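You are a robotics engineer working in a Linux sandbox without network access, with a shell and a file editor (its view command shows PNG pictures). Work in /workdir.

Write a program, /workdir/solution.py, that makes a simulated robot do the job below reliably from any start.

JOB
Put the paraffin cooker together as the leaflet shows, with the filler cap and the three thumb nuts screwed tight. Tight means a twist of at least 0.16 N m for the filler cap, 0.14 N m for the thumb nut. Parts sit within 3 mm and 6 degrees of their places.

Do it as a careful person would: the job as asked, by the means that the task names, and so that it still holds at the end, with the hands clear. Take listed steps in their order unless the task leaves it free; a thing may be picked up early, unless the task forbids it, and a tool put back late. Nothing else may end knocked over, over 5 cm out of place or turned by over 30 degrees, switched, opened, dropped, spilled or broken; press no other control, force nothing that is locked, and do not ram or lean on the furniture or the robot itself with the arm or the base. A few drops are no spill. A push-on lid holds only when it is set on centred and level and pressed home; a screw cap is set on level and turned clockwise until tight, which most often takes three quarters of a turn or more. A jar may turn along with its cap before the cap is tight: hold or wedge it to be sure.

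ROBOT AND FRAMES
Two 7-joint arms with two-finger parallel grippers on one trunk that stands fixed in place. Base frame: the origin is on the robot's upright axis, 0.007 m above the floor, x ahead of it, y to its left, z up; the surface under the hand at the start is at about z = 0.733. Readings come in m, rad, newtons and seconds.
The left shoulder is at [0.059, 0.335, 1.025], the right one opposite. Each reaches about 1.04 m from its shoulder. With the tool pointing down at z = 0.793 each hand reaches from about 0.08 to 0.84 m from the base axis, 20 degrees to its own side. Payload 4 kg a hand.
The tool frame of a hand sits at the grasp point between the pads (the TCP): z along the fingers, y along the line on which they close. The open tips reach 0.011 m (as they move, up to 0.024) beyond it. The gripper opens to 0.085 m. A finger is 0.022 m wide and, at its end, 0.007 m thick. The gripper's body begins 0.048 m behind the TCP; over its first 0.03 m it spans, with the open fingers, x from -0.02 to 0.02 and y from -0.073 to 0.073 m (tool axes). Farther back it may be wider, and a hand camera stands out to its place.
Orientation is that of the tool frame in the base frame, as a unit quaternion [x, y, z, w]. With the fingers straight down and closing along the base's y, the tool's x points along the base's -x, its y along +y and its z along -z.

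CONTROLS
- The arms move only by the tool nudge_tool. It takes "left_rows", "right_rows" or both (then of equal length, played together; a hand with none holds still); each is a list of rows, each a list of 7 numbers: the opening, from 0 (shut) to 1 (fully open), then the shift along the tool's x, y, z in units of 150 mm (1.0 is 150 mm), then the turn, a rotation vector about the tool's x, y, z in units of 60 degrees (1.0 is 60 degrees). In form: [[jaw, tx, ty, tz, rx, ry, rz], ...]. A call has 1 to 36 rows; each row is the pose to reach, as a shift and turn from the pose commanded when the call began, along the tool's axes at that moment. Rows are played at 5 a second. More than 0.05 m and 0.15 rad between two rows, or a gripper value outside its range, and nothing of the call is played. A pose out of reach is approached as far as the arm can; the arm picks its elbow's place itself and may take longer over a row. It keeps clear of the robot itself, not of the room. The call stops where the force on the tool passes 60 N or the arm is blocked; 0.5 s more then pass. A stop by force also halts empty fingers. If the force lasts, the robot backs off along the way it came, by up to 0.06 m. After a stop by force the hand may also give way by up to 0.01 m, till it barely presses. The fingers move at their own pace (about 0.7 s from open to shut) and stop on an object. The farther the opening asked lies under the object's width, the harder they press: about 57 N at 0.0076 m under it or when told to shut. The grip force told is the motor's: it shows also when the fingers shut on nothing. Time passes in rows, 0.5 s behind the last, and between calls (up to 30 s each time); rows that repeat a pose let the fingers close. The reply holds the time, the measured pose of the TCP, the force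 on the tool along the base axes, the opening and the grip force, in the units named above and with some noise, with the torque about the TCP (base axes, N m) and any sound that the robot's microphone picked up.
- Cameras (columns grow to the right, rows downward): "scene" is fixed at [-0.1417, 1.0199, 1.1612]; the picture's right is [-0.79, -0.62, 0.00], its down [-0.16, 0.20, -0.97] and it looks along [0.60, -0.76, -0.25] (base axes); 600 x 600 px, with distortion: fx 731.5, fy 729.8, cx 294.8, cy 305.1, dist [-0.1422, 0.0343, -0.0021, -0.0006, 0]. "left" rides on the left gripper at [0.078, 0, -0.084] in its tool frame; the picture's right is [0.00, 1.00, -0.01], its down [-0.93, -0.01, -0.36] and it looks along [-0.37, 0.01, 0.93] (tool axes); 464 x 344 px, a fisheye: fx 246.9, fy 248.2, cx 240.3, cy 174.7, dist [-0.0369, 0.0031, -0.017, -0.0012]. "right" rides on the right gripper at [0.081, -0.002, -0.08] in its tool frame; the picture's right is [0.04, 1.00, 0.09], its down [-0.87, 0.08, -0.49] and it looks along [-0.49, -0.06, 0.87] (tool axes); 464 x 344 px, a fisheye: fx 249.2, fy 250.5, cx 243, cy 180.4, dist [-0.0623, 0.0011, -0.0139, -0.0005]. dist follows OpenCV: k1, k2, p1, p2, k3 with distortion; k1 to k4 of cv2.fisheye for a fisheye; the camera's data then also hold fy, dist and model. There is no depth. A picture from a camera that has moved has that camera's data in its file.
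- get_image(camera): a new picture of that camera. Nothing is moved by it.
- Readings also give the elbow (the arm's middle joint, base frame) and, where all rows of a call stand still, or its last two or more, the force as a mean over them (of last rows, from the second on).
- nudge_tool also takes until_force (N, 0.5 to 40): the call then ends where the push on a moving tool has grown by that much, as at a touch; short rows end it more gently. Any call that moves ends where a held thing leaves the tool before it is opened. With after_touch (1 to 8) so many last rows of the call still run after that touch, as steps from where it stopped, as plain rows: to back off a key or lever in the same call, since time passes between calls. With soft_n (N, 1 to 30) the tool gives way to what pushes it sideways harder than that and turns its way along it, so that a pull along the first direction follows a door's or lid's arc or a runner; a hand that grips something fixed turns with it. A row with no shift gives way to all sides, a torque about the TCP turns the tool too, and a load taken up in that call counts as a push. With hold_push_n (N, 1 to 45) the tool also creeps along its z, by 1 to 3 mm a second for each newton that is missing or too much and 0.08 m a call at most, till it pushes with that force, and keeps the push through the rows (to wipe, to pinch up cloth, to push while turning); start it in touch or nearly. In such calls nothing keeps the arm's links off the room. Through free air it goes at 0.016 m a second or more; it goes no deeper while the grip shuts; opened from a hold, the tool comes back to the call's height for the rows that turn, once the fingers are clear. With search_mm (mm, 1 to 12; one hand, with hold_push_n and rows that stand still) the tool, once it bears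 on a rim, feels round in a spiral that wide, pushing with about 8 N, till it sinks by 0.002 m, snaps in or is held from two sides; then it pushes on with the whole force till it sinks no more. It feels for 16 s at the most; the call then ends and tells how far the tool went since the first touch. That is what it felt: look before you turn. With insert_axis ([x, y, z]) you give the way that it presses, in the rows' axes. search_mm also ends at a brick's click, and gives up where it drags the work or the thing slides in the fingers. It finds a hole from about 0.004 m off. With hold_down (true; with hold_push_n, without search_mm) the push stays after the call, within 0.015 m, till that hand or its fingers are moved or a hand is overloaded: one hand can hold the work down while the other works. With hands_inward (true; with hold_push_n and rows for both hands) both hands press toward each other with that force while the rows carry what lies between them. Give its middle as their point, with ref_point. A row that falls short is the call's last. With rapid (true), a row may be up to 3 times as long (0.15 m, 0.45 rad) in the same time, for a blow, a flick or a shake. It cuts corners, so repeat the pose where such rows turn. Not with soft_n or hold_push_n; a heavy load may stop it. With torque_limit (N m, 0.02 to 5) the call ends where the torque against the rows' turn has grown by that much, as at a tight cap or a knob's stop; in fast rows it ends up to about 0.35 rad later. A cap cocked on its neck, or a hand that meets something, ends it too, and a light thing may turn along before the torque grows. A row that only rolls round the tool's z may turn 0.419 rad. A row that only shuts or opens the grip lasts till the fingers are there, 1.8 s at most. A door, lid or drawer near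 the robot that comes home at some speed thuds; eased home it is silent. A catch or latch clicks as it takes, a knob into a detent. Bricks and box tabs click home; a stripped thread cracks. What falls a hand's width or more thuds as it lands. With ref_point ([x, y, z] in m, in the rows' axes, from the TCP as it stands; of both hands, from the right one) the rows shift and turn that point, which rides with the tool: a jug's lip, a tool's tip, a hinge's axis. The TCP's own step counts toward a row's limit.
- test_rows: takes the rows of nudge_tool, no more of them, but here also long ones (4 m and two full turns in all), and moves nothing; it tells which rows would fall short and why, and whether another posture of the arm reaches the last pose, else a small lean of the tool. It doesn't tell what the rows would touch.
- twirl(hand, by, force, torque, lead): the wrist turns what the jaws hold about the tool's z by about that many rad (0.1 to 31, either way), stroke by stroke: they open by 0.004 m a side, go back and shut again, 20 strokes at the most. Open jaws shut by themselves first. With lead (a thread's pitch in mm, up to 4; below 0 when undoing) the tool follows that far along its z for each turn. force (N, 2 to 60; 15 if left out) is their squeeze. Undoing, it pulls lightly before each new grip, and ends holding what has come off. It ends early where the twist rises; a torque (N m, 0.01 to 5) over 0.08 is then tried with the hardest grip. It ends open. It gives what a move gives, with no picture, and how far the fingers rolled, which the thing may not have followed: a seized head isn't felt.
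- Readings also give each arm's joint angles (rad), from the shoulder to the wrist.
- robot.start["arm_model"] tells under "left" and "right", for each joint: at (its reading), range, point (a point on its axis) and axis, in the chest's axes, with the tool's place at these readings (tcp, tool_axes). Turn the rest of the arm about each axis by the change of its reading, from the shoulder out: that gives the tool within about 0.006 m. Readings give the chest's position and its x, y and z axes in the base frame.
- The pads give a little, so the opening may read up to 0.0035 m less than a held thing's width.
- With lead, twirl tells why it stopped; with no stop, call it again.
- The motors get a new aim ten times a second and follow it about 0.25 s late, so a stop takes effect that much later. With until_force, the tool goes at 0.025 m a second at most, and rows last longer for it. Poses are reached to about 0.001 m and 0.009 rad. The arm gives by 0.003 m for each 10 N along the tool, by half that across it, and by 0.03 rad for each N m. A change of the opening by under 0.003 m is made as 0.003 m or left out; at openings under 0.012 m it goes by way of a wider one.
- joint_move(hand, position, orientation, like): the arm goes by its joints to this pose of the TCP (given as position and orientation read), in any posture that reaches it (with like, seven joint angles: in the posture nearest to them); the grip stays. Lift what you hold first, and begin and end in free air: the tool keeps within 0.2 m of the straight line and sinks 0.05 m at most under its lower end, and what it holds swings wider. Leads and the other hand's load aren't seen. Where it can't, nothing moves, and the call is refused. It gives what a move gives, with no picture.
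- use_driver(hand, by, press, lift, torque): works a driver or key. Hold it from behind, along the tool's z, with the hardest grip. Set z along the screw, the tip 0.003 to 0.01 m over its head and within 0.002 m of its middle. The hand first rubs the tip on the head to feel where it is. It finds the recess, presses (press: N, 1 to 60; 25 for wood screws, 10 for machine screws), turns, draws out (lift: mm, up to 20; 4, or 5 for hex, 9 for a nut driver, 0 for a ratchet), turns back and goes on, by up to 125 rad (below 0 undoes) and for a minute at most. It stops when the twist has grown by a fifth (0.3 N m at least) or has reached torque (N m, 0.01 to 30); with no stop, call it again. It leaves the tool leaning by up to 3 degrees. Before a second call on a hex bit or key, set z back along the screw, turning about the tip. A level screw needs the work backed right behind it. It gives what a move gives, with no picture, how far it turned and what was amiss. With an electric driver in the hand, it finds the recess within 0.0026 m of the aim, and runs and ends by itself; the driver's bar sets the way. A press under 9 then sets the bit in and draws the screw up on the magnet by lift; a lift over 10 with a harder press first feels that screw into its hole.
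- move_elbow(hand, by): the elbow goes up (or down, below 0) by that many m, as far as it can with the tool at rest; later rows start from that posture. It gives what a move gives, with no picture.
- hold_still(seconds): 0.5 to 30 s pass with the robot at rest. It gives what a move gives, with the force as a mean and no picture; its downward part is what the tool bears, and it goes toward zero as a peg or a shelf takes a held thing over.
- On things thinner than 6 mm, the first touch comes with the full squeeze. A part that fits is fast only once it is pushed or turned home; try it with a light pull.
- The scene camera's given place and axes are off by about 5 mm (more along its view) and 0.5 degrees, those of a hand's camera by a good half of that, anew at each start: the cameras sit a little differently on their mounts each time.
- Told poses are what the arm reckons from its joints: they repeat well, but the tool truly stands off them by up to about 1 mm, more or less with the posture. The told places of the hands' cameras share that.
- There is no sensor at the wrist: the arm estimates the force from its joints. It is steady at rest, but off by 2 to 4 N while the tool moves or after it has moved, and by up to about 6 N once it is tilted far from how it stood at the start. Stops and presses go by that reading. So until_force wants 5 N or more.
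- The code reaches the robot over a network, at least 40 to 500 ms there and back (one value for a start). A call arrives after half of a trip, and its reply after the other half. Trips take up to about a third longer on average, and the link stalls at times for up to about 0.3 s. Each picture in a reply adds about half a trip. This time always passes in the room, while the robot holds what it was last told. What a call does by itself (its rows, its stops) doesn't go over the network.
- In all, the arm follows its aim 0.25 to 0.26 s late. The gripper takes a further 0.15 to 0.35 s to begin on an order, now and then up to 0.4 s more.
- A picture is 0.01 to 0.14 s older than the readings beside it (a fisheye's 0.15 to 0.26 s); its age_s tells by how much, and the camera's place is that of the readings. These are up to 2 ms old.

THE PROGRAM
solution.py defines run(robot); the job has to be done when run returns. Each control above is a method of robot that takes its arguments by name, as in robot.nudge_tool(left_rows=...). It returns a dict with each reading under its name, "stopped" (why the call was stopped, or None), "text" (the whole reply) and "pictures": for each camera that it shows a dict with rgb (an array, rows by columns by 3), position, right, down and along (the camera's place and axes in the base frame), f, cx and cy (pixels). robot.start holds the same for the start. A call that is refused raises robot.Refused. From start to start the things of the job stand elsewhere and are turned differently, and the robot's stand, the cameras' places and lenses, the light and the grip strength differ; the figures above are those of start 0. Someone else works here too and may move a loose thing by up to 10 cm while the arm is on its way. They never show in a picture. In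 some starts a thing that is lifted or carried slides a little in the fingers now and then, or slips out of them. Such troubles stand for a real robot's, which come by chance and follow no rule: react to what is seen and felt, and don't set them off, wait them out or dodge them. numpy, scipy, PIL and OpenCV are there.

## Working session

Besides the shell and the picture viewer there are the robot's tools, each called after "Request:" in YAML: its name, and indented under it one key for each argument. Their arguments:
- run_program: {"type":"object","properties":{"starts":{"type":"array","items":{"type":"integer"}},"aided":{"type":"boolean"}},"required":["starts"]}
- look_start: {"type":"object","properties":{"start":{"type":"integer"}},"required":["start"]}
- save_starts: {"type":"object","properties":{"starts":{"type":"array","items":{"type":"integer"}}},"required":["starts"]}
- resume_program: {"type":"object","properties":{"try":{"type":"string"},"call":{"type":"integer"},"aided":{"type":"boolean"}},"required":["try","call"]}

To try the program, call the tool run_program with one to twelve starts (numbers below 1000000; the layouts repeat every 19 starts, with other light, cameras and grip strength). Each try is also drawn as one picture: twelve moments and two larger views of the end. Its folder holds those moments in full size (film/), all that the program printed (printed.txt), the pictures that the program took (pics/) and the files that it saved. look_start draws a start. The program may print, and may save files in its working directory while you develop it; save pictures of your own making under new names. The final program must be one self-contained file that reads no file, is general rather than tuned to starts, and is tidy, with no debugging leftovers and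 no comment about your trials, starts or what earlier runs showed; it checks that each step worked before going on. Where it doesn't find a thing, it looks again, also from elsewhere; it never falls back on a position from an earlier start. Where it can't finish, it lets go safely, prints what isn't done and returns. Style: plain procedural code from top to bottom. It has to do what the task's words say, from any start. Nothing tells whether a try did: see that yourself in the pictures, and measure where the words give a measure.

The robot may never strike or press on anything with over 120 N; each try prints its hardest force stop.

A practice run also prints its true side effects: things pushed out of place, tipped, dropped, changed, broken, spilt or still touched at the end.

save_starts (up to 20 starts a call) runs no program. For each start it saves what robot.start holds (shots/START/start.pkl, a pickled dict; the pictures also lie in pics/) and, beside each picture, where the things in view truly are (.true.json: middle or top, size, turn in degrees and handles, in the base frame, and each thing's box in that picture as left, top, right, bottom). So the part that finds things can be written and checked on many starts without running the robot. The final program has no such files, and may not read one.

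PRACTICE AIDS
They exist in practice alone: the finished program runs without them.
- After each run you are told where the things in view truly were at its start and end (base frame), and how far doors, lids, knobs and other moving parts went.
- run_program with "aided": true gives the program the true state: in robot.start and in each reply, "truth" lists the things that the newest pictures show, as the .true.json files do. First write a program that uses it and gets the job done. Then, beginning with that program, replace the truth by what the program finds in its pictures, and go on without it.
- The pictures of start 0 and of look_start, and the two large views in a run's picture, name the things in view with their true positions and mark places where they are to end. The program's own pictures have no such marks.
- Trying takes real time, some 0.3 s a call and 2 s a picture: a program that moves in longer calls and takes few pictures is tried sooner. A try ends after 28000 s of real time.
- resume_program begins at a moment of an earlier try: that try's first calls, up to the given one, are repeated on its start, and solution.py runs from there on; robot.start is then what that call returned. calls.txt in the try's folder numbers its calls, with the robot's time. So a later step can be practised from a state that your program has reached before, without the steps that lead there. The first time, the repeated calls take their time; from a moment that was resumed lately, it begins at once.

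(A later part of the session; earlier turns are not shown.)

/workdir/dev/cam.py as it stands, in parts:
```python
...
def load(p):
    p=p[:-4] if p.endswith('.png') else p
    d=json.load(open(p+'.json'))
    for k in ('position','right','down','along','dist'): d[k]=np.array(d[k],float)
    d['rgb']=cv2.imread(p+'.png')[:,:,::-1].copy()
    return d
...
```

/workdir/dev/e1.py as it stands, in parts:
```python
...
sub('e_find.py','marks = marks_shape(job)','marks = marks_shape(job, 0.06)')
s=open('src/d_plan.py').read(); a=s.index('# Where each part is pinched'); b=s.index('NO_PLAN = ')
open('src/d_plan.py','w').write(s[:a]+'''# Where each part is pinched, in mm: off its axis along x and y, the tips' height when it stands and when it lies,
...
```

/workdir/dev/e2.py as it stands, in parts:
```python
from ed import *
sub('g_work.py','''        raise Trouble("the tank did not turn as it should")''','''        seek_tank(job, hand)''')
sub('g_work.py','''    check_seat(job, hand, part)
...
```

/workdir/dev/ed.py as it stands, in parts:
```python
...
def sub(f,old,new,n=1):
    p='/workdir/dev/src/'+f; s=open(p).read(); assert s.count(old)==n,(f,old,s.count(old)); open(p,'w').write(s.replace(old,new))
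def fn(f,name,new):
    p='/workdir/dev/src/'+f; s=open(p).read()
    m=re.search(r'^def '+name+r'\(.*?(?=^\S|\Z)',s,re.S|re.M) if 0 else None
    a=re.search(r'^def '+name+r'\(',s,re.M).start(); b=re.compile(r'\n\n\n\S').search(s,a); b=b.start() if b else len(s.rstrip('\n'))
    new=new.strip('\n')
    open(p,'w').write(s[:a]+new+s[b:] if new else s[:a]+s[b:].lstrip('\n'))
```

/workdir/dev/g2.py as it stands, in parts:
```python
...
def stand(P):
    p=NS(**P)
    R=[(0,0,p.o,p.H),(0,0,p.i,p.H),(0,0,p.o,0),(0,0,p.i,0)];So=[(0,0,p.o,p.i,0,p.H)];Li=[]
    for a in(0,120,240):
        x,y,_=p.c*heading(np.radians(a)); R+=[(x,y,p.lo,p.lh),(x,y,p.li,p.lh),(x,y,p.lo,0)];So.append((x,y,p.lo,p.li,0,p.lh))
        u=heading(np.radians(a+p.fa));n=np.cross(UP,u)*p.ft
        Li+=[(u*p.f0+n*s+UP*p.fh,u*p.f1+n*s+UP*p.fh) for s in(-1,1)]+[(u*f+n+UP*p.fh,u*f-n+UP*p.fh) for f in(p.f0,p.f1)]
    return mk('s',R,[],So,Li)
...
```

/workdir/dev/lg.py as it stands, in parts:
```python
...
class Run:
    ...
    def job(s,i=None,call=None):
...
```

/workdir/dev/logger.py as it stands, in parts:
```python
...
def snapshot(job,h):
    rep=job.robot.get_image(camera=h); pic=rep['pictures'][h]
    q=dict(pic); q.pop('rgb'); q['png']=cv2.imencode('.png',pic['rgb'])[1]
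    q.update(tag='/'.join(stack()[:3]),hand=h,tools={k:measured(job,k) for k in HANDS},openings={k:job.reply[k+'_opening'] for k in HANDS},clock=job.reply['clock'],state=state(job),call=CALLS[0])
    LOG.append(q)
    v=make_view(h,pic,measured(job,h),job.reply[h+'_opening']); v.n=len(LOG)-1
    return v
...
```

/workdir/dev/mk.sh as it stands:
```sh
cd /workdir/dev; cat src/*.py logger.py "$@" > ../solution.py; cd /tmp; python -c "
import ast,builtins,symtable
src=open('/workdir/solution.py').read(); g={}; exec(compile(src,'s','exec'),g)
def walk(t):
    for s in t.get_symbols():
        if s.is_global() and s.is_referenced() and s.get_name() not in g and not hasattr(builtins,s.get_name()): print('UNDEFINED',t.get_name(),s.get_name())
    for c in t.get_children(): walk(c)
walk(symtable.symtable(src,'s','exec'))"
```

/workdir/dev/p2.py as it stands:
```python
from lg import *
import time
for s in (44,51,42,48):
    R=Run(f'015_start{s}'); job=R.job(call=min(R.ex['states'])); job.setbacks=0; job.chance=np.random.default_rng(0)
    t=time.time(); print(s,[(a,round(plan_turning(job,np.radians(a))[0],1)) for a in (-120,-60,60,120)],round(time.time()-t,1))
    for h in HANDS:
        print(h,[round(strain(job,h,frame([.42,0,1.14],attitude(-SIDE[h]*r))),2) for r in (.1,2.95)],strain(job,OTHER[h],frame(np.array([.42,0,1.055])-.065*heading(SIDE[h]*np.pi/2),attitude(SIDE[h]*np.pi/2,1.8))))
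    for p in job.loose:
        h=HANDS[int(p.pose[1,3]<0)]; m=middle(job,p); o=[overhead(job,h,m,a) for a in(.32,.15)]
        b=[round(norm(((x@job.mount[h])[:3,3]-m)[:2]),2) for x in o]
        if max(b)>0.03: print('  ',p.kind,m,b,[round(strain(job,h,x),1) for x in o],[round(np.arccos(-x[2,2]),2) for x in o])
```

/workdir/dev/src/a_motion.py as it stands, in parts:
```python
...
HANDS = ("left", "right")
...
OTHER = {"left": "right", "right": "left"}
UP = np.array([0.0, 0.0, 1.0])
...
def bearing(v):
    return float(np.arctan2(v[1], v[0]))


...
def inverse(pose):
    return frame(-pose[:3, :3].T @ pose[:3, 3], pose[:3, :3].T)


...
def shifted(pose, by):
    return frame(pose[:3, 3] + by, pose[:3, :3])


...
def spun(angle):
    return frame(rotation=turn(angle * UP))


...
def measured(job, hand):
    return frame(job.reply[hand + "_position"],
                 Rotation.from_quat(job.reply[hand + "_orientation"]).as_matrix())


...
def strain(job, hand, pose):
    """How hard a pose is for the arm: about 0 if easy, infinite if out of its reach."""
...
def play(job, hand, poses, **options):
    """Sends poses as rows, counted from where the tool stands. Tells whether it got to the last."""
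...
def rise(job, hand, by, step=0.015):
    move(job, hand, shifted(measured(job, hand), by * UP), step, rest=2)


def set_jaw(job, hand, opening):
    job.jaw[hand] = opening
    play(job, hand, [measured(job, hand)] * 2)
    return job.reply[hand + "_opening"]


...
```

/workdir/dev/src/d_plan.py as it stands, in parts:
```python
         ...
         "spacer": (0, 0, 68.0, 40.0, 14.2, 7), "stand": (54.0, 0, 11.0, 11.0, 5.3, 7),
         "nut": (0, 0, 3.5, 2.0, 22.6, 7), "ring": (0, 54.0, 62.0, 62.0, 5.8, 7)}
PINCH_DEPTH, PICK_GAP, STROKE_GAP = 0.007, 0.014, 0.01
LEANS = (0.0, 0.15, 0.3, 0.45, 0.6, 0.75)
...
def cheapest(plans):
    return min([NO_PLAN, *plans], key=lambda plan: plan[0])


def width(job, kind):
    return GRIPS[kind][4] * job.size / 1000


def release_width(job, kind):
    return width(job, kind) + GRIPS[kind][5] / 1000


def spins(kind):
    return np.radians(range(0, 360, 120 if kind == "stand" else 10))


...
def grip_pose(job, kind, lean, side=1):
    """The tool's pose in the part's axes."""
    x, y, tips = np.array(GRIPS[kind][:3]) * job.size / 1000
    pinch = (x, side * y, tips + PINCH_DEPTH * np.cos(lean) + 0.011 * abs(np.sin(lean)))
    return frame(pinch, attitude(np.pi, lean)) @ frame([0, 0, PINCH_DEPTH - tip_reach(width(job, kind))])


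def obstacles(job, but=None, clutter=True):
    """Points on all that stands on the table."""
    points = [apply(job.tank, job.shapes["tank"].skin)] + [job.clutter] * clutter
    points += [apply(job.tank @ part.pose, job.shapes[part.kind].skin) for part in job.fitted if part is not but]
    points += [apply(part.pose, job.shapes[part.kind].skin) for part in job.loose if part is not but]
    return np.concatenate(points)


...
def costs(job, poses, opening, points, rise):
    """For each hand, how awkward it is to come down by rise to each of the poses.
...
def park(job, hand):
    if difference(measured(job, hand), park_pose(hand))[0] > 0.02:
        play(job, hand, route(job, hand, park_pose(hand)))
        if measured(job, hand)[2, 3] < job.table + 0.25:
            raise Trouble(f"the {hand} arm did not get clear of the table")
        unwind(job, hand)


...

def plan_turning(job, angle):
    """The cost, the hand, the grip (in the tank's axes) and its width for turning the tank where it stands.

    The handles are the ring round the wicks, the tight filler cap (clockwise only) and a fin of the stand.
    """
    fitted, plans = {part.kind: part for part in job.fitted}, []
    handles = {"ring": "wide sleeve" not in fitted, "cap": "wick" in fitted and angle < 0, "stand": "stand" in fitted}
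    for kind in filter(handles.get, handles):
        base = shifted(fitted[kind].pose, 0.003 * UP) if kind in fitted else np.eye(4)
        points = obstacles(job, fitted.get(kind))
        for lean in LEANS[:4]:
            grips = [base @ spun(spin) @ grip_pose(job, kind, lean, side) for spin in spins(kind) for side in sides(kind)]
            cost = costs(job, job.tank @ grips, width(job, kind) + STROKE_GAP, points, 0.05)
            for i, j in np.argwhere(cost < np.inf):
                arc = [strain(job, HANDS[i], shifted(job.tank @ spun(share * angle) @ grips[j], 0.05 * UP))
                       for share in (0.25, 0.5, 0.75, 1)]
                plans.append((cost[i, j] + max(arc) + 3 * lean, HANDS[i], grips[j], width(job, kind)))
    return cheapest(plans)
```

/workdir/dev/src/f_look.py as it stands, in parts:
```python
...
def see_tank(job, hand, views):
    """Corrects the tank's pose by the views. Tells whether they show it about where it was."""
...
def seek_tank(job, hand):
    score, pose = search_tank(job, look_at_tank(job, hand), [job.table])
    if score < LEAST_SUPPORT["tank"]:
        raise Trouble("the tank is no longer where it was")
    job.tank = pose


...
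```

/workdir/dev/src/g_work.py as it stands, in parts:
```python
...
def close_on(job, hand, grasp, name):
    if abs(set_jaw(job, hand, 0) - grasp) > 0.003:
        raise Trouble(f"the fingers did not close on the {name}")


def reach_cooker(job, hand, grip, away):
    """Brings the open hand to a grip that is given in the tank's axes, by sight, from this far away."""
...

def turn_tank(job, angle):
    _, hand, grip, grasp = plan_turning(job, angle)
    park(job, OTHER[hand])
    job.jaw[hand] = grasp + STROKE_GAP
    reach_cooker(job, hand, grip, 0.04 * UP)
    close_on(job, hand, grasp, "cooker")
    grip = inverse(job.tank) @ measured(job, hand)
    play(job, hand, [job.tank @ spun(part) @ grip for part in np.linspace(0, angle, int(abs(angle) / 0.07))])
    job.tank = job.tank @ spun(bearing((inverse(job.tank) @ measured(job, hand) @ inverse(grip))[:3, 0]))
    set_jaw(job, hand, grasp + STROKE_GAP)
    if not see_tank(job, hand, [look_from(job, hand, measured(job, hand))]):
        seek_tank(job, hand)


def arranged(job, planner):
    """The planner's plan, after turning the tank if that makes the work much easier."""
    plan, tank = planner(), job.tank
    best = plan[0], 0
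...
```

```bash
cd /workdir/dev; cat > e3.py <<'EOF'
from ed import *
sub('d_plan.py','"ring": (0, 54.0, 62.0, 62.0, 5.8, 7)','"tubes": (0, 0, 69.0, 69.0, 74.0, 0)')
sub('d_plan.py','120 if kind == "stand" else 10','{"stand": 120, "tubes": 30}.get(kind, 10)')
fn('d_plan.py','plan_turning','''
def plan_turning(job, angle):
    """The cost, the hand, the handle and the grip on it (in the tank's axes) for turning the tank where it stands.

    Open fingers fit between the wick tubes like a spanner. Later the tight filler cap serves, but only
    clockwise, and in the end a fin of the stand.
    """
    fitted, plans = {part.kind: part for part in job.fitted}, []
    handles = {"tubes": "narrow sleeve" not in fitted, "cap": "wick" in fitted and angle < 0, "stand": "stand" in fitted}
    for kind in filter(handles.get, handles):
        base = shifted(fitted[kind].pose, 0.003 * UP) if kind in fitted else np.eye(4)
        points = obstacles(job, fitted.get(kind))
        for lean in LEANS[:3 if kind == "tubes" else 5]:
            grips = [base @ spun(spin) @ grip_pose(job, kind, lean) for spin in spins(kind)]
            cost = costs(job, job.tank @ grips, release_width(job, kind), points, 0.04) + 10 * (kind == "cap")
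            for i, j in np.argwhere(cost < np.inf):
                arc = [strain(job, HANDS[i], shifted(job.tank @ spun(share * angle) @ grips[j], 0.04 * UP))
                       for share in (0.25, 0.5, 0.75, 1)]
                plans.append((cost[i, j] + max(arc) + 6 * lean, HANDS[i], kind, grips[j]))
    return cheapest(plans)
''')
fn('g_work.py','turn_tank','''
def turn_tank(job, angle):
    _, hand, handle, grip = plan_turning(job, angle)
    park(job, OTHER[hand])
    job.jaw[hand] = release_width(job, handle)
    reach_cooker(job, hand, grip, 0.04 * UP)
    backlash = 0.055 * np.sign(angle) if handle == "tubes" else 0
    if not backlash:
        close_on(job, hand, width(job, handle), handle)
    arc = np.linspace(0, angle + backlash, int(abs(angle) / 0.07))
    play(job, hand, [job.tank @ spun(share) @ grip for share in (*arc, arc[-1], arc[-1], angle)])
    job.tank = job.tank @ spun(bearing((inverse(job.tank) @ measured(job, hand) @ inverse(grip))[:3, 0]))
    set_jaw(job, hand, release_width(job, handle))
    rise(job, hand, 0.04, step=0.008)
    if not see_tank(job, hand, [snapshot(job, hand)]):
        seek_tank(job, hand)
''')
EOF
python e3.py; sh mk.sh t_drop.py; OMP_NUM_THREADS=1 python p2.py | grep -v "^left\|^right" | sed 's/np.float64//g'; python - <<'EOF'
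import pickle,glob
for f in sorted(glob.glob('/workdir/shots/*/start.pkl')):
    d=pickle.load(open(f,'rb')); print(f.split('/')[3],d['left_position'][0],end=' | ')
EOF
```

```text
44 [(-120, (3.8)), (-60, (3.6)), (60, (3.6)), (120, (3.8))] 0.2
51 [(-120, (5.0)), (-60, (4.9)), (60, (4.8)), (120, (5.1))] 0.2
42 [(-120, (7.1)), (-60, (6.2)), (60, (6.0)), (120, (7.4))] 0.1
48 [(-120, (4.6)), (-60, (4.4)), (60, (4.4)), (120, (4.6))] 0.2
0 0.4685 | 1 0.4457 | 10 0.4658 | 11 0.4256 | 12 0.474 | 13 0.5603 | 14 0.4242 | 15 0.4405 | 16 0.5228 | 17 0.4628 | 18 0.4437 | 2 0.5135 | 3 0.4102 | 4 0.4672 | 5 0.4574 | 6 0.4308 | 7 0.4404 | 8 0.5433 | 9 0.4376 | 
```

Request:
run_program:
  starts: [56,57,58,59,70,72,60,62,63,64,69,71]
  aided: true

```text
start 56: the program crashed; ended at 354 s after 163 calls; force stops 0; side effects: none; picture: runs/016_start56/film.png
truly, at the start (base frame, m): paraffin cooker tank middle [0.465, 0.171, 0.826], turned 109.0 degrees; wick middle [0.299, 0.367, 0.763], turned 110.0 degrees; wick middle [0.541, -0.289, 0.763], turned -54.0 degrees; wick middle [0.639, -0.081, 0.763], turned 7.0 degrees; wick middle [0.545, -0.165, 0.763], turned 26.0 degrees; wick middle [0.74, -0.15, 0.763], turned 8.0 degrees; wick middle [0.601, -0.194, 0.763], turned 66.0 degrees; narrow burner sleeve middle [0.484, 0.02, 0.783], turned -88.0 degrees; wide burner sleeve middle [0.767, -0.061, 0.783], turned -158.0 degrees; cooker chimney middle [0.73, 0.119, 0.784], turned -76.0 degrees; flame spreader middle [0.563, -0.001, 0.755], turned 43.0 degrees; pot stand middle [0.495, 0.551, 0.757], turned 15.0 degrees; spacer middle [0.317, 0.529, 0.797], turned -125.0 degrees; spacer middle [0.315, 0.493, 0.797], turned 129.0 degrees; spacer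 middle [0.332, 0.466, 0.797], turned -101.0 degrees; filler cap middle [0.654, -0.155, 0.751], turned 169.0 degrees
truly, at the end (base frame, m): paraffin cooker tank middle [0.465, 0.172, 0.826], turned 108.0 degrees; wick middle [0.299, 0.367, 0.763], turned 110.0 degrees; wick middle [0.541, -0.289, 0.763], turned -54.0 degrees; wick middle [0.639, -0.081, 0.763], turned 7.0 degrees; wick middle [0.545, -0.165, 0.763], turned 26.0 degrees; wick middle [0.74, -0.15, 0.763], turned 8.0 degrees; wick middle [0.601, -0.194, 0.763], turned 66.0 degrees; narrow burner sleeve middle [0.484, 0.02, 0.783], turned -88.0 degrees; wide burner sleeve middle [0.767, -0.061, 0.783], turned -158.0 degrees; cooker chimney middle [0.73, 0.119, 0.784], turned -76.0 degrees; flame spreader middle [0.563, -0.001, 0.755], turned 43.0 degrees; pot stand middle [0.495, 0.551, 0.757], turned 15.0 degrees; spacer middle [0.317, 0.529, 0.797], turned -125.0 degrees; spacer middle [0.315, 0.493, 0.797], turned 129.0 degrees; spacer middle [0.332, 0.466, 0.797], turned -101.0 degrees; filler cap middle [0.543, 0.197, 0.809], turned 19.0 degrees
Trouble: the right arm did not get clear of the table.
Trouble: the right arm did not get clear of the table.
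Trouble: the right arm did not get clear of the table.
Trouble: the right arm did not get clear of the table.
Stopped: trying again did not help. Not done: wick, wick, wick, wick, wick, wick, narrow sleeve, wide sleeve, chimney, spreader, spacer, spacer, spacer, stand, nut, nut, nut
Traceback (most recent call last):
  File "solution.py", line 1538, in <lambda>
    g=globals()[name]; globals()[name]=lambda *a,**k: f(g,*a,**k)
                                                      ~^^^^^^^^^^
  File "solution.py", line 1582, in _guard
    try: g(_Robot(robot))
         ~^^^^^^^^^^^^^^^
  File "solution.py", line 1496, in run
    let_go(job)
    ~~~~~~^^^^^
  File "solution.py", line 1538, in <lambda>
    g=globals()[name]; globals()[name]=lambda *a,**k: f(g,*a,**k)
                                                      ~^^^^^^^^^^
  File "solution.py", line 1576, in _f
    try: return g(job,*a)
                ~^^^^^^^^
  File "solution.py", line 1434, in let_go
    park(job, hand)
    ~~~~^^^^^^^^^^^
  File "solution.py", line 722, in park
    raise Trouble(f"the {hand} arm did not get clear of the table")
<run_path>.Trouble: the right arm did not get clear of the table

start 57: the program ran to its end; ended at 1659 s after 948 calls; force stops 0; side effects: none; picture: runs/016_start57/film.png
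truly, at the start (base frame, m): paraffin cooker tank middle [0.644, 0.046, 0.814], turned 7.0 degrees; wick middle [0.64, -0.202, 0.752], turned -90.0 degrees; wick middle [0.626, -0.405, 0.752], turned 96.0 degrees; wick middle [0.573, -0.392, 0.752], turned -31.0 degrees; wick middle [0.61, -0.171, 0.752], turned -165.0 degrees; wick middle [0.422, -0.112, 0.752], turned 111.0 degrees; wick middle [0.658, -0.331, 0.752], turned 21.0 degrees; narrow burner sleeve middle [0.48, -0.101, 0.772], turned -88.0 degrees; wide burner sleeve middle [0.878, -0.129, 0.772], turned 108.0 degrees; cooker chimney middle [0.757, -0.386, 0.774], turned -166.0 degrees; flame spreader middle [0.616, -0.25, 0.745], turned -117.0 degrees; pot stand middle [0.607, 0.298, 0.746], turned 171.0 degrees; spacer middle [0.42, 0.342, 0.787], turned -1.0 degrees; spacer middle [0.424, 0.284, 0.787], turned 26.0 degrees; spacer middle [0.459, 0.254, 0.787], turned 61.0 degrees; filler cap middle [0.466, -0.026, 0.74], turned -142.0 degrees
truly, at the end (base frame, m): paraffin cooker tank middle [0.643, 0.049, 0.814], turned 5.0 degrees; narrow burner sleeve middle [0.643, 0.049, 0.83], turned -63.0 degrees; wide burner sleeve middle [0.643, 0.049, 0.83], turned 72.0 degrees; cooker chimney middle [0.648, 0.045, 0.835], turned -121.0 degrees; flame spreader middle [0.616, -0.25, 0.745], turned -117.0 degrees; pot stand middle [0.607, 0.298, 0.746], turned 171.0 degrees; spacer middle [0.42, 0.342, 0.787], turned -1.0 degrees; spacer middle [0.424, 0.284, 0.787], turned 26.0 degrees; spacer middle [0.459, 0.254, 0.787], turned 61.0 degrees; filler cap middle [0.649, -0.032, 0.798], turned -177.0 degrees; thumb nut middle [0.411, 0.197, 0.74], turned -153.0 degrees; thumb nut middle [0.392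, 0.134, 0.74], turned -172.0 degrees; thumb nut middle [0.464, 0.092, 0.74], turned -32.0 degrees
cap turned 13.3 stiff 3
Trouble: the chimney did not stay in its place.
Trouble: no chimney is to be seen.
Trouble: no chimney is to be seen.
Trouble: no chimney is to be seen.
Stopped: trying again did not help. Not done: chimney, spreader, spacer, spacer, spacer, stand, nut, nut, nut

start 58: the program ran to its end; ended at 2091 s after 901 calls; force stops 0; side effects: none; picture: runs/016_start58/film.png
truly, at the start (base frame, m): paraffin cooker tank middle [0.543, -0.066, 0.836], turned 163.0 degrees; wick middle [0.306, -0.111, 0.77], turned 169.0 degrees; wick middle [0.38, -0.145, 0.77], turned 2.0 degrees; wick middle [0.544, -0.349, 0.77], turned 155.0 degrees; wick middle [0.298, -0.198, 0.77], turned -21.0 degrees; wick middle [0.459, -0.517, 0.77], turned 67.0 degrees; wick middle [0.505, -0.567, 0.77], turned -135.0 degrees; narrow burner sleeve middle [0.459, -0.298, 0.791], turned -68.0 degrees; wide burner sleeve middle [0.629, -0.561, 0.791], turned -24.0 degrees; cooker chimney middle [0.706, -0.343, 0.792], turned 88.0 degrees; flame spreader middle [0.461, -0.392, 0.762], turned 23.0 degrees; pot stand middle [0.698, 0.188, 0.764], turned 153.0 degrees; spacer middle [0.363, 0.235, 0.806], turned 63.0 degrees; spacer middle [0.362, 0.194, 0.806], turned 125.0 degrees; spacer middle [0.374, 0.149, 0.806], turned -169.0 degrees; filler cap middle [0.643, -0.452, 0.757], turned 58.0 degrees
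truly, at the end (base frame, m): paraffin cooker tank middle [0.547, -0.063, 0.836], turned 157.0 degrees; narrow burner sleeve middle [0.547, -0.063, 0.852], turned -70.0 degrees; wide burner sleeve middle [0.546, -0.063, 0.852], turned 49.0 degrees; cooker chimney middle [0.547, -0.063, 0.853], turned 146.0 degrees; flame spreader middle [0.547, -0.062, 0.898], turned 61.0 degrees; pot stand middle [0.547, -0.065, 0.914], turned 158.0 degrees; spacer middle [0.634, -0.051, 0.855], turned 19.0 degrees; spacer middle [0.513, -0.145, 0.855], turned 76.0 degrees; spacer middle [0.493, 0.007, 0.855], turned -161.0 degrees; filler cap middle [0.58, 0.017, 0.818], turned -38.0 degrees; thumb nut middle [0.634, -0.052, 0.915], turned -34.0 degrees; thumb nut middle [0.494, 0.007, 0.915], turned -92.0 degrees; thumb nut middle [0.513, -0.144, 0.915], turned -171.0 degrees; wick rack middle [0.339, -0.367, 0.762], turned -72.0 degrees
cap turned 8.5 stiff 3
Trouble: the wide sleeve slipped out of the fingers.
nut turned 45.3 stiff 3
nut turned 45.2 stiff 3
nut turned 45.0 stiff 3

start 59: the program ran to its end; ended at 446 s after 184 calls; force stops 0; side effects: none; picture: runs/016_start59/film.png
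truly, at the start (base frame, m): paraffin cooker tank middle [0.567, -0.024, 0.832], turned -118.0 degrees; wick middle [0.37, -0.136, 0.767], turned 109.0 degrees; wick middle [0.339, -0.359, 0.767], turned 96.0 degrees; wick middle [0.342, -0.272, 0.767], turned -107.0 degrees; wick middle [0.502, -0.163, 0.767], turned 9.0 degrees; wick middle [0.362, -0.193, 0.767], turned -116.0 degrees; wick middle [0.484, -0.283, 0.767], turned -67.0 degrees; narrow burner sleeve middle [0.758, -0.327, 0.788], turned 155.0 degrees; wide burner sleeve middle [0.57, -0.445, 0.788], turned 117.0 degrees; cooker chimney middle [0.774, -0.191, 0.789], turned 64.0 degrees; flame spreader middle [0.651, -0.35, 0.76], turned -4.0 degrees; pot stand middle [0.679, 0.405, 0.761], turned -73.0 degrees; spacer middle [0.537, 0.33, 0.803], turned -76.0 degrees; spacer middle [0.542, 0.282, 0.803], turned 82.0 degrees; spacer middle [0.508, 0.264, 0.803], turned -68.0 degrees; filler cap middle [0.387, -0.423, 0.755], turned 20.0 degrees
truly, at the end (base frame, m): paraffin cooker tank middle [0.609, -0.036, 0.832], turned -120.0 degrees; wick middle [0.37, -0.136, 0.767], turned 109.0 degrees; wick middle [0.339, -0.359, 0.767], turned 96.0 degrees; wick middle [0.342, -0.272, 0.767], turned -107.0 degrees; wick middle [0.502, -0.163, 0.767], turned 9.0 degrees; wick middle [0.362, -0.193, 0.767], turned -116.0 degrees; wick middle [0.484, -0.283, 0.767], turned -67.0 degrees; narrow burner sleeve middle [0.758, -0.327, 0.788], turned 155.0 degrees; wide burner sleeve middle [0.57, -0.445, 0.788], turned 117.0 degrees; cooker chimney middle [0.774, -0.191, 0.789], turned 64.0 degrees; flame spreader middle [0.651, -0.35, 0.76], turned -4.0 degrees; pot stand middle [0.679, 0.405, 0.761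], turned -73.0 degrees; spacer middle [0.537, 0.33, 0.803], turned -76.0 degrees; spacer middle [0.542, 0.282, 0.803], turned 82.0 degrees; spacer middle [0.508, 0.264, 0.803], turned -68.0 degrees; filler cap middle [0.387, -0.423, 0.755], turned 20.0 degrees
Stopped: it found no way there; nothing moved. Not done: cap, wick, wick, wick, wick, wick, wick, narrow sleeve, wide sleeve, chimney, spreader, spacer, spacer, spacer, stand, nut, nut, nut

start 70: the program ran to its end; ended at 1554 s after 927 calls; force stops 0; side effects: none; picture: runs/016_start70/film.png
truly, at the start (base frame, m): paraffin cooker tank middle [0.668, 0.031, 0.822], turned 78.0 degrees; wick middle [0.612, -0.089, 0.758], turned 80.0 degrees; wick middle [0.46, -0.209, 0.758], turned 131.0 degrees; wick middle [0.564, -0.286, 0.758], turned 151.0 degrees; wick middle [0.518, 0.059, 0.758], turned -115.0 degrees; wick middle [0.455, -0.277, 0.758], turned 108.0 degrees; wick middle [0.456, -0.392, 0.758], turned 12.0 degrees; narrow burner sleeve middle [0.523, -0.384, 0.779], turned 53.0 degrees; wide burner sleeve middle [0.646, -0.358, 0.779], turned -32.0 degrees; cooker chimney middle [0.845, -0.187, 0.78], turned 27.0 degrees; flame spreader middle [0.714, -0.185, 0.75], turned 71.0 degrees; pot stand middle [0.823, 0.338, 0.752], turned -114.0 degrees; spacer middle [0.568, 0.418, 0.793], turned -60.0 degrees; spacer middle [0.558, 0.383, 0.793], turned -63.0 degrees; spacer middle [0.581, 0.329, 0.793], turned -99.0 degrees; filler cap middle [0.642, -0.187, 0.745], turned -57.0 degrees
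truly, at the end (base frame, m): paraffin cooker tank middle [0.676, 0.048, 0.822], turned -3.0 degrees; wick middle [0.697, 0.079, 0.82], turned 28.0 degrees; wick middle [0.714, 0.046, 0.82], turned 158.0 degrees; wick middle [0.639, 0.05, 0.82], turned -111.0 degrees; wick middle [0.693, 0.014, 0.82], turned -178.0 degrees; wick middle [0.66, 0.081, 0.82], turned 135.0 degrees; wick middle [0.617, -0.102, 0.744], turned -46.0 degrees; narrow burner sleeve middle [0.523, -0.384, 0.779], turned 53.0 degrees; wide burner sleeve middle [0.646, -0.358, 0.779], turned -32.0 degrees; cooker chimney middle [0.845, -0.187, 0.78], turned 27.0 degrees; flame spreader middle [0.714, -0.185, 0.75], turned 71.0 degrees; pot stand middle [0.823, 0.338, 0.752], turned -114.0 degrees; spacer middle [0.568, 0.418, 0.793], turned -60.0 degrees; spacer middle [0.558, 0.383, 0.793], turned -63.0 degrees; spacer middle [0.581, 0.329, 0.793], turned -99.0 degrees; filler cap middle [0.672, -0.037, 0.805], turned -27.0 degrees
Trouble: the tank is no longer where it was.
cap turned 10.9 stiff 3
Trouble: the wick slipped out of the fingers.
Trouble: no wick is to be seen.
Trouble: no wick is to be seen.
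Trouble: no wick is to be seen.
Stopped: trying again did not help. Not done: wick, narrow sleeve, wide sleeve, chimney, spreader, spacer, spacer, spacer, stand, nut, nut, nut

start 72: the program ran to its end; ended at 1205 s after 614 calls; force stops 0; side effects: none; picture: runs/016_start72/film.png
truly, at the start (base frame, m): paraffin cooker tank middle [0.611, -0.024, 0.826], turned -91.0 degrees; wick middle [0.553, -0.351, 0.762], turned -170.0 degrees; wick middle [0.488, -0.327, 0.762], turned -90.0 degrees; wick middle [0.442, -0.321, 0.762], turned -31.0 degrees; wick middle [0.658, -0.345, 0.762], turned -110.0 degrees; wick middle [0.519, -0.335, 0.762], turned 104.0 degrees; wick middle [0.386, -0.075, 0.762], turned -141.0 degrees; narrow burner sleeve middle [0.498, -0.217, 0.783], turned -55.0 degrees; wide burner sleeve middle [0.635, -0.413, 0.783], turned -96.0 degrees; cooker chimney middle [0.621, -0.262, 0.784], turned 85.0 degrees; flame spreader middle [0.386, -0.476, 0.755], turned 166.0 degrees; pot stand middle [0.718, 0.324, 0.756], turned 4.0 degrees; spacer middle [0.534, 0.366, 0.798], turned -42.0 degrees; spacer middle [0.528, 0.334, 0.798], turned 48.0 degrees; spacer middle [0.503, 0.318, 0.798], turned -81.0 degrees; filler cap middle [0.738, -0.334, 0.75], turned 93.0 degrees
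truly, at the end (base frame, m): paraffin cooker tank middle [0.629, -0.001, 0.826], turned -78.0 degrees; wick middle [0.657, 0.024, 0.824], turned -128.0 degrees; wick middle [0.664, -0.012, 0.824], turned -88.0 degrees; wick middle [0.622, 0.036, 0.824], turned -10.0 degrees; wick middle [0.637, -0.037, 0.824], turned 145.0 degrees; wick middle [0.602, -0.025, 0.824], turned -120.0 degrees; narrow burner sleeve middle [0.498, -0.217, 0.783], turned -55.0 degrees; wide burner sleeve middle [0.635, -0.413, 0.783], turned -96.0 degrees; cooker chimney middle [0.621, -0.262, 0.784], turned 85.0 degrees; flame spreader middle [0.386, -0.476, 0.755], turned 166.0 degrees; pot stand middle [0.718, 0.324, 0.756], turned 4.0 degrees; spacer middle [0.534, 0.366, 0.798], turned -42.0 degrees; spacer middle [0.528, 0.334, 0.798], turned 48.0 degrees; spacer middle [0.503, 0.318, 0.798], turned -81.0 degrees; filler cap middle [0.547, -0.018, 0.809], turned -93.0 degrees; thumb nut middle [0.392, -0.004, 0.749], turned 94.0 degrees
Trouble: the hands have no room to screw the cap on.
cap turned 10.8 stiff 3
Trouble: no hand gets at the wick.
Trouble: no hand gets at the wick.
Trouble: no hand gets at the wick.
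Trouble: no hand gets at the wick.
Stopped: trying again did not help. Not done: wick, narrow sleeve, wide sleeve, chimney, spreader, spacer, spacer, spacer, stand, nut, nut, nut

start 60: the program ran to its end; ended at 2850 s after 1290 calls; force stops 0; side effects: none; picture: runs/016_start60/film.png
truly, at the start (base frame, m): paraffin cooker tank middle [0.681, -0.063, 0.828], turned -110.0 degrees; wick middle [0.429, -0.576, 0.765], turned 4.0 degrees; wick middle [0.522, -0.352, 0.765], turned 16.0 degrees; wick middle [0.523, -0.079, 0.765], turned 57.0 degrees; wick middle [0.476, -0.16, 0.765], turned 65.0 degrees; wick middle [0.557, -0.245, 0.765], turned -58.0 degrees; wick middle [0.416, -0.342, 0.765], turned 138.0 degrees; narrow burner sleeve middle [0.623, -0.267, 0.785], turned -167.0 degrees; wide burner sleeve middle [0.829, -0.336, 0.785], turned 123.0 degrees; cooker chimney middle [0.616, -0.522, 0.787], turned 108.0 degrees; flame spreader middle [0.51, -0.544, 0.758], turned -122.0 degrees; pot stand middle [0.8, 0.247, 0.759], turned -17.0 degrees; spacer middle [0.556, 0.287, 0.8], turned -123.0 degrees; spacer middle [0.536, 0.267, 0.8], turned 152.0 degrees; spacer middle [0.547, 0.236, 0.8], turned -23.0 degrees; filler cap middle [0.582, -0.349, 0.753], turned 157.0 degrees
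truly, at the end (base frame, m): paraffin cooker tank middle [0.692, -0.054, 0.828], turned -140.0 degrees; wick middle [0.726, -0.067, 0.826], turned -26.0 degrees; wick middle [0.658, -0.041, 0.826], turned -18.0 degrees; narrow burner sleeve middle [0.692, -0.054, 0.843], turned -97.0 degrees; wide burner sleeve middle [0.692, -0.053, 0.843], turned 124.0 degrees; cooker chimney middle [0.692, -0.054, 0.845], turned 118.0 degrees; flame spreader middle [0.692, -0.053, 0.888], turned 107.0 degrees; pot stand middle [0.694, -0.051, 0.904], turned -20.0 degrees; spacer middle [0.722, 0.025, 0.847], turned -124.0 degrees; spacer middle [0.747, -0.118, 0.847], turned 91.0 degrees; spacer middle [0.609, -0.068, 0.847], turned 34.0 degrees; filler cap middle [0.639, 0.01, 0.811], turned -25.0 degrees; thumb nut middle [0.592, 0.305, 0.752], turned 120.0 degrees; thumb nut middle [0.746, -0.119, 0.905], turned -81.0 degrees; thumb nut middle [0.609, -0.068, 0.904], turned -164.0 degrees; wick rack middle [0.47, -0.359, 0.758], turned -97.0 degrees
cap turned 9.2 stiff 3
Trouble: the wide sleeve slipped out of the fingers.
Trouble: the spreader slipped out of the fingers.
nut turned 32.7 stiff 3
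Trouble: the nut does not go into its place.
Trouble: the fingers did not close on the nut.
Trouble: the fingers did not close on the nut.
Trouble: it found no way there; nothing moved.
Trouble: it found no way there; nothing moved.
Stopped: trying again did not help. Not done: nut

start 62: the program crashed; ended at 562 s after 234 calls; force stops 0; side effects: para spreader is still touched; picture: runs/016_start62/film.png
truly, at the start (base frame, m): paraffin cooker tank middle [0.669, 0.074, 0.827], turned -94.0 degrees; wick middle [0.818, 0.036, 0.764], turned -28.0 degrees; wick middle [0.623, -0.34, 0.764], turned -70.0 degrees; wick middle [0.579, -0.317, 0.764], turned 59.0 degrees; wick middle [0.695, -0.12, 0.764], turned 76.0 degrees; wick middle [0.469, 0.016, 0.764], turned 170.0 degrees; wick middle [0.471, -0.243, 0.764], turned 11.0 degrees; narrow burner sleeve middle [0.625, -0.066, 0.784], turned -2.0 degrees; wide burner sleeve middle [0.805, -0.099, 0.784], turned 166.0 degrees; cooker chimney middle [0.898, -0.317, 0.786], turned -167.0 degrees; flame spreader middle [0.643, -0.235, 0.756], turned 35.0 degrees; pot stand middle [0.683, 0.306, 0.758], turned 180.0 degrees; spacer middle [0.475, 0.48, 0.799], turned 142.0 degrees; spacer middle [0.486, 0.435, 0.799], turned 17.0 degrees; spacer middle [0.483, 0.376, 0.799], turned 174.0 degrees; filler cap middle [0.617, -0.144, 0.752], turned 61.0 degrees
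truly, at the end (base frame, m): paraffin cooker tank middle [0.665, 0.066, 0.827], turned -90.0 degrees; wick middle [0.818, 0.036, 0.764], turned -28.0 degrees; wick middle [0.623, -0.34, 0.764], turned -70.0 degrees; wick middle [0.579, -0.317, 0.764], turned 59.0 degrees; wick middle [0.695, -0.12, 0.764], turned 76.0 degrees; wick middle [0.469, 0.016, 0.764], turned 170.0 degrees; wick middle [0.471, -0.243, 0.764], turned 11.0 degrees; narrow burner sleeve middle [0.625, -0.066, 0.784], turned -2.0 degrees; wide burner sleeve middle [0.805, -0.099, 0.784], turned 166.0 degrees; cooker chimney middle [0.898, -0.317, 0.786], turned -167.0 degrees; flame spreader middle [0.674, -0.295, 0.895], turned 55.0 degrees; pot stand middle [0.683, 0.306, 0.758], turned 180.0 degrees; spacer middle [0.475, 0.48, 0.799], turned 142.0 degrees; spacer middle [0.486, 0.435, 0.799], turned 17.0 degrees; spacer middle [0.483, 0.376, 0.799], turned 174.0 degrees; filler cap middle [0.617, -0.143, 0.752], turned 61.0 degrees
Stopped: the right arm did not get where it should. Not done: cap, wick, wick, wick, wick, wick, wick, narrow sleeve, wide sleeve, chimney, spreader, spacer, spacer, spacer, stand, nut, nut, nut
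Traceback (most recent call last):
  File "solution.py", line 1538, in <lambda>
    g=globals()[name]; globals()[name]=lambda *a,**k: f(g,*a,**k)
                                                      ~^^^^^^^^^^
  File "solution.py", line 1582, in _guard
    try: g(_Robot(robot))
         ~^^^^^^^^^^^^^^^
  File "solution.py", line 1496, in run
    let_go(job)
    ~~~~~~^^^^^
  File "solution.py", line 1538, in <lambda>
    g=globals()[name]; globals()[name]=lambda *a,**k: f(g,*a,**k)
                                                      ~^^^^^^^^^^
  File "solution.py", line 1576, in _f
    try: return g(job,*a)
                ~^^^^^^^^
  File "solution.py", line 1433, in let_go
    set_down(job, hand, shifted(part.taken, (part.home - part.taken @ part.pose)[:3, 3]))
    ~~~~~~~~^^^^^^^^^^^^^^^^^^^^^^^^^^^^^^^^^^^^^^^^^^^^^^^^^^^^^^^^^^^^^^^^^^^^^^^^^^^^^
  File "solution.py", line 1416, in set_down
    travel(job, hand, goal)
    ~~~~~~^^^^^^^^^^^^^^^^^
  File "solution.py", line 715, in travel
    raise Trouble(f"the {hand} arm did not get where it should")
<run_path>.Trouble: the right arm did not get where it should

start 63: the program ran to its end; ended at 860 s after 363 calls; force stops 0; side effects: para post0 on the floor; picture: runs/016_start63/film.png
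truly, at the start (base frame, m): paraffin cooker tank middle [0.663, -0.069, 0.829], turned 83.0 degrees; wick middle [0.518, -0.481, 0.762], turned 177.0 degrees; wick middle [0.42, -0.097, 0.762], turned -98.0 degrees; wick middle [0.505, -0.377, 0.762], turned -3.0 degrees; wick middle [0.747, -0.222, 0.762], turned -79.0 degrees; wick middle [0.529, -0.171, 0.762], turned -23.0 degrees; wick middle [0.362, -0.291, 0.762], turned 46.0 degrees; narrow burner sleeve middle [0.521, 0.057, 0.784], turned -53.0 degrees; wide burner sleeve middle [0.597, -0.502, 0.784], turned -31.0 degrees; cooker chimney middle [0.684, -0.314, 0.785], turned -19.0 degrees; flame spreader middle [0.545, -0.286, 0.754], turned -19.0 degrees; pot stand middle [0.708, 0.171, 0.756], turned 91.0 degrees; spacer middle [0.582, 0.392, 0.799], turned -132.0 degrees; spacer middle [0.547, 0.347, 0.799], turned -125.0 degrees; spacer middle [0.542, 0.288, 0.799], turned -136.0 degrees; filler cap middle [0.355, -0.337, 0.749], turned -111.0 degrees
truly, at the end (base frame, m): paraffin cooker tank middle [0.683, -0.07, 0.829], turned 55.0 degrees; wick middle [0.518, -0.481, 0.762], turned 177.0 degrees; wick middle [0.673, 0.437, 0.748], turned -86.0 degrees; wick middle [0.491, -0.368, 0.748], turned 39.0 degrees; wick middle [0.747, -0.222, 0.762], turned -79.0 degrees; wick middle [0.411, -0.059, 0.748], turned -47.0 degrees; wick middle [0.362, -0.291, 0.762], turned 46.0 degrees; narrow burner sleeve middle [0.453, 0.132, 0.769], turned 63.0 degrees; wide burner sleeve middle [0.597, -0.502, 0.784], turned -31.0 degrees; cooker chimney middle [0.684, -0.314, 0.785], turned -19.0 degrees; flame spreader middle [0.545, -0.286, 0.754], turned -20.0 degrees; pot stand middle [0.708, 0.171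, 0.756], turned 91.0 degrees; spacer middle [0.547, 0.347, 0.799], turned -125.0 degrees; spacer middle [0.723, 0.342, 0.787], turned -140.0 degrees; filler cap middle [0.355, -0.337, 0.749], turned -111.0 degrees; thumb nut middle [0.609, 0.257, 0.749], turned 62.0 degrees
Stopped: it found no way there; nothing moved. Not done: cap, wick, wick, wick, wick, wick, wick, narrow sleeve, wide sleeve, chimney, spreader, spacer, spacer, spacer, stand, nut, nut, nut

start 64: the program ran to its end; ended at 2194 s after 943 calls; force stops 0; side effects: none; picture: runs/016_start64/film.png
truly, at the start (base frame, m): paraffin cooker tank middle [0.711, -0.044, 0.818], turned -106.0 degrees; wick middle [0.557, -0.359, 0.755], turned -70.0 degrees; wick middle [0.58, -0.192, 0.755], turned 179.0 degrees; wick middle [0.553, -0.003, 0.755], turned 69.0 degrees; wick middle [0.712, -0.416, 0.755], turned 153.0 degrees; wick middle [0.452, -0.511, 0.755], turned -141.0 degrees; wick middle [0.543, -0.178, 0.755], turned 129.0 degrees; narrow burner sleeve middle [0.48, -0.074, 0.775], turned -132.0 degrees; wide burner sleeve middle [0.811, -0.464, 0.775], turned 65.0 degrees; cooker chimney middle [0.795, -0.247, 0.777], turned 168.0 degrees; flame spreader middle [0.672, -0.206, 0.748], turned -59.0 degrees; pot stand middle [0.775, 0.199, 0.749], turned -31.0 degrees; spacer middle [0.569, 0.272, 0.79], turned 0.0 degrees; spacer middle [0.565, 0.228, 0.79], turned 158.0 degrees; spacer middle [0.542, 0.199, 0.79], turned 136.0 degrees; filler cap middle [0.628, -0.271, 0.743], turned 177.0 degrees
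truly, at the end (base frame, m): paraffin cooker tank middle [0.713, -0.039, 0.818], turned -75.0 degrees; wick middle [0.723, -0.075, 0.816], turned 134.0 degrees; wick middle [0.687, -0.065, 0.816], turned -112.0 degrees; wick middle [0.678, -0.03, 0.816], turned -116.0 degrees; wick middle [0.704, -0.004, 0.816], turned 164.0 degrees; narrow burner sleeve middle [0.713, -0.039, 0.833], turned -147.0 degrees; wide burner sleeve middle [0.714, -0.038, 0.833], turned 150.0 degrees; cooker chimney middle [0.713, -0.039, 0.835], turned -126.0 degrees; flame spreader middle [0.714, -0.039, 0.878], turned -33.0 degrees; pot stand middle [0.711, -0.037, 0.893], turned 45.0 degrees; spacer middle [0.653, 0.02, 0.836], turned 108.0 degrees; spacer middle [0.794, -0.018, 0.836], turned 123.0 degrees; spacer middle [0.691, -0.12, 0.836], turned 162.0 degrees; filler cap middle [0.633, -0.06, 0.801], turned -17.0 degrees; thumb nut middle [0.654, 0.02, 0.894], turned -38.0 degrees; thumb nut middle [0.691, -0.12, 0.894], turned -48.0 degrees
cap turned 10.7 stiff 3
nut turned 42.4 stiff 3
nut turned 42.6 stiff 3
Trouble: the nut is no longer where it was.
nut turned 42.5 stiff 3

start 69: the program ran to its end; ended at 1987 s after 998 calls; force stops 0; side effects: none; picture: runs/016_start69/film.png
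truly, at the start (base frame, m): paraffin cooker tank middle [0.557, 0.156, 0.831], turned -72.0 degrees; wick middle [0.438, 0.097, 0.766], turned -121.0 degrees; wick middle [0.63, -0.185, 0.766], turned -106.0 degrees; wick middle [0.749, 0.095, 0.766], turned 152.0 degrees; wick middle [0.66, -0.222, 0.766], turned -170.0 degrees; wick middle [0.435, 0.04, 0.766], turned 115.0 degrees; wick middle [0.573, -0.177, 0.766], turned 66.0 degrees; narrow burner sleeve middle [0.556, 0.001, 0.786], turned -40.0 degrees; wide burner sleeve middle [0.927, -0.19, 0.786], turned 71.0 degrees; cooker chimney middle [0.73, -0.03, 0.788], turned -85.0 degrees; flame spreader middle [0.795, -0.121, 0.758], turned -177.0 degrees; pot stand middle [0.57, 0.465, 0.759], turned -149.0 degrees; spacer middle [0.348, 0.51, 0.801], turned -96.0 degrees; spacer middle [0.376, 0.463, 0.801], turned 14.0 degrees; spacer middle [0.398, 0.407, 0.801], turned 118.0 degrees; filler cap middle [0.451, -0.202, 0.753], turned 28.0 degrees
truly, at the end (base frame, m): paraffin cooker tank middle [0.552, 0.162, 0.831], turned -77.0 degrees; wick middle [0.588, 0.15, 0.829], turned -53.0 degrees; wick middle [0.516, 0.173, 0.829], turned -116.0 degrees; wick middle [0.58, 0.187, 0.829], turned -177.0 degrees; wick middle [0.544, 0.199, 0.829], turned 110.0 degrees; narrow burner sleeve middle [0.552, 0.162, 0.847], turned -47.0 degrees; wide burner sleeve middle [0.552, 0.162, 0.847], turned 33.0 degrees; cooker chimney middle [0.551, 0.162, 0.848], turned -53.0 degrees; flame spreader middle [0.552, 0.162, 0.893], turned -144.0 degrees; pot stand middle [0.552, 0.159, 0.909], turned 163.0 degrees; spacer middle [0.492, 0.225, 0.85], turned -152.0 degrees; spacer middle [0.637, 0.181, 0.85],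 turned 17.0 degrees; spacer middle [0.527, 0.078, 0.85], turned 4.0 degrees; filler cap middle [0.469, 0.143, 0.814], turned -162.0 degrees; thumb nut middle [0.637, 0.181, 0.91], turned 135.0 degrees; thumb nut middle [0.526, 0.078, 0.91], turned 4.0 degrees
cap turned 11.2 stiff 3
Trouble: the narrow sleeve slipped out of the fingers.
nut turned 38.8 stiff 3
Trouble: the right arm did not get clear of the table.
Trouble: the fingers did not close on the nut.
Trouble: the fingers did not close on the nut.
Trouble: it found no way there; nothing moved.
Stopped: trying again did not help. Not done: nut

start 71: the simulator could not run this start; take another
```

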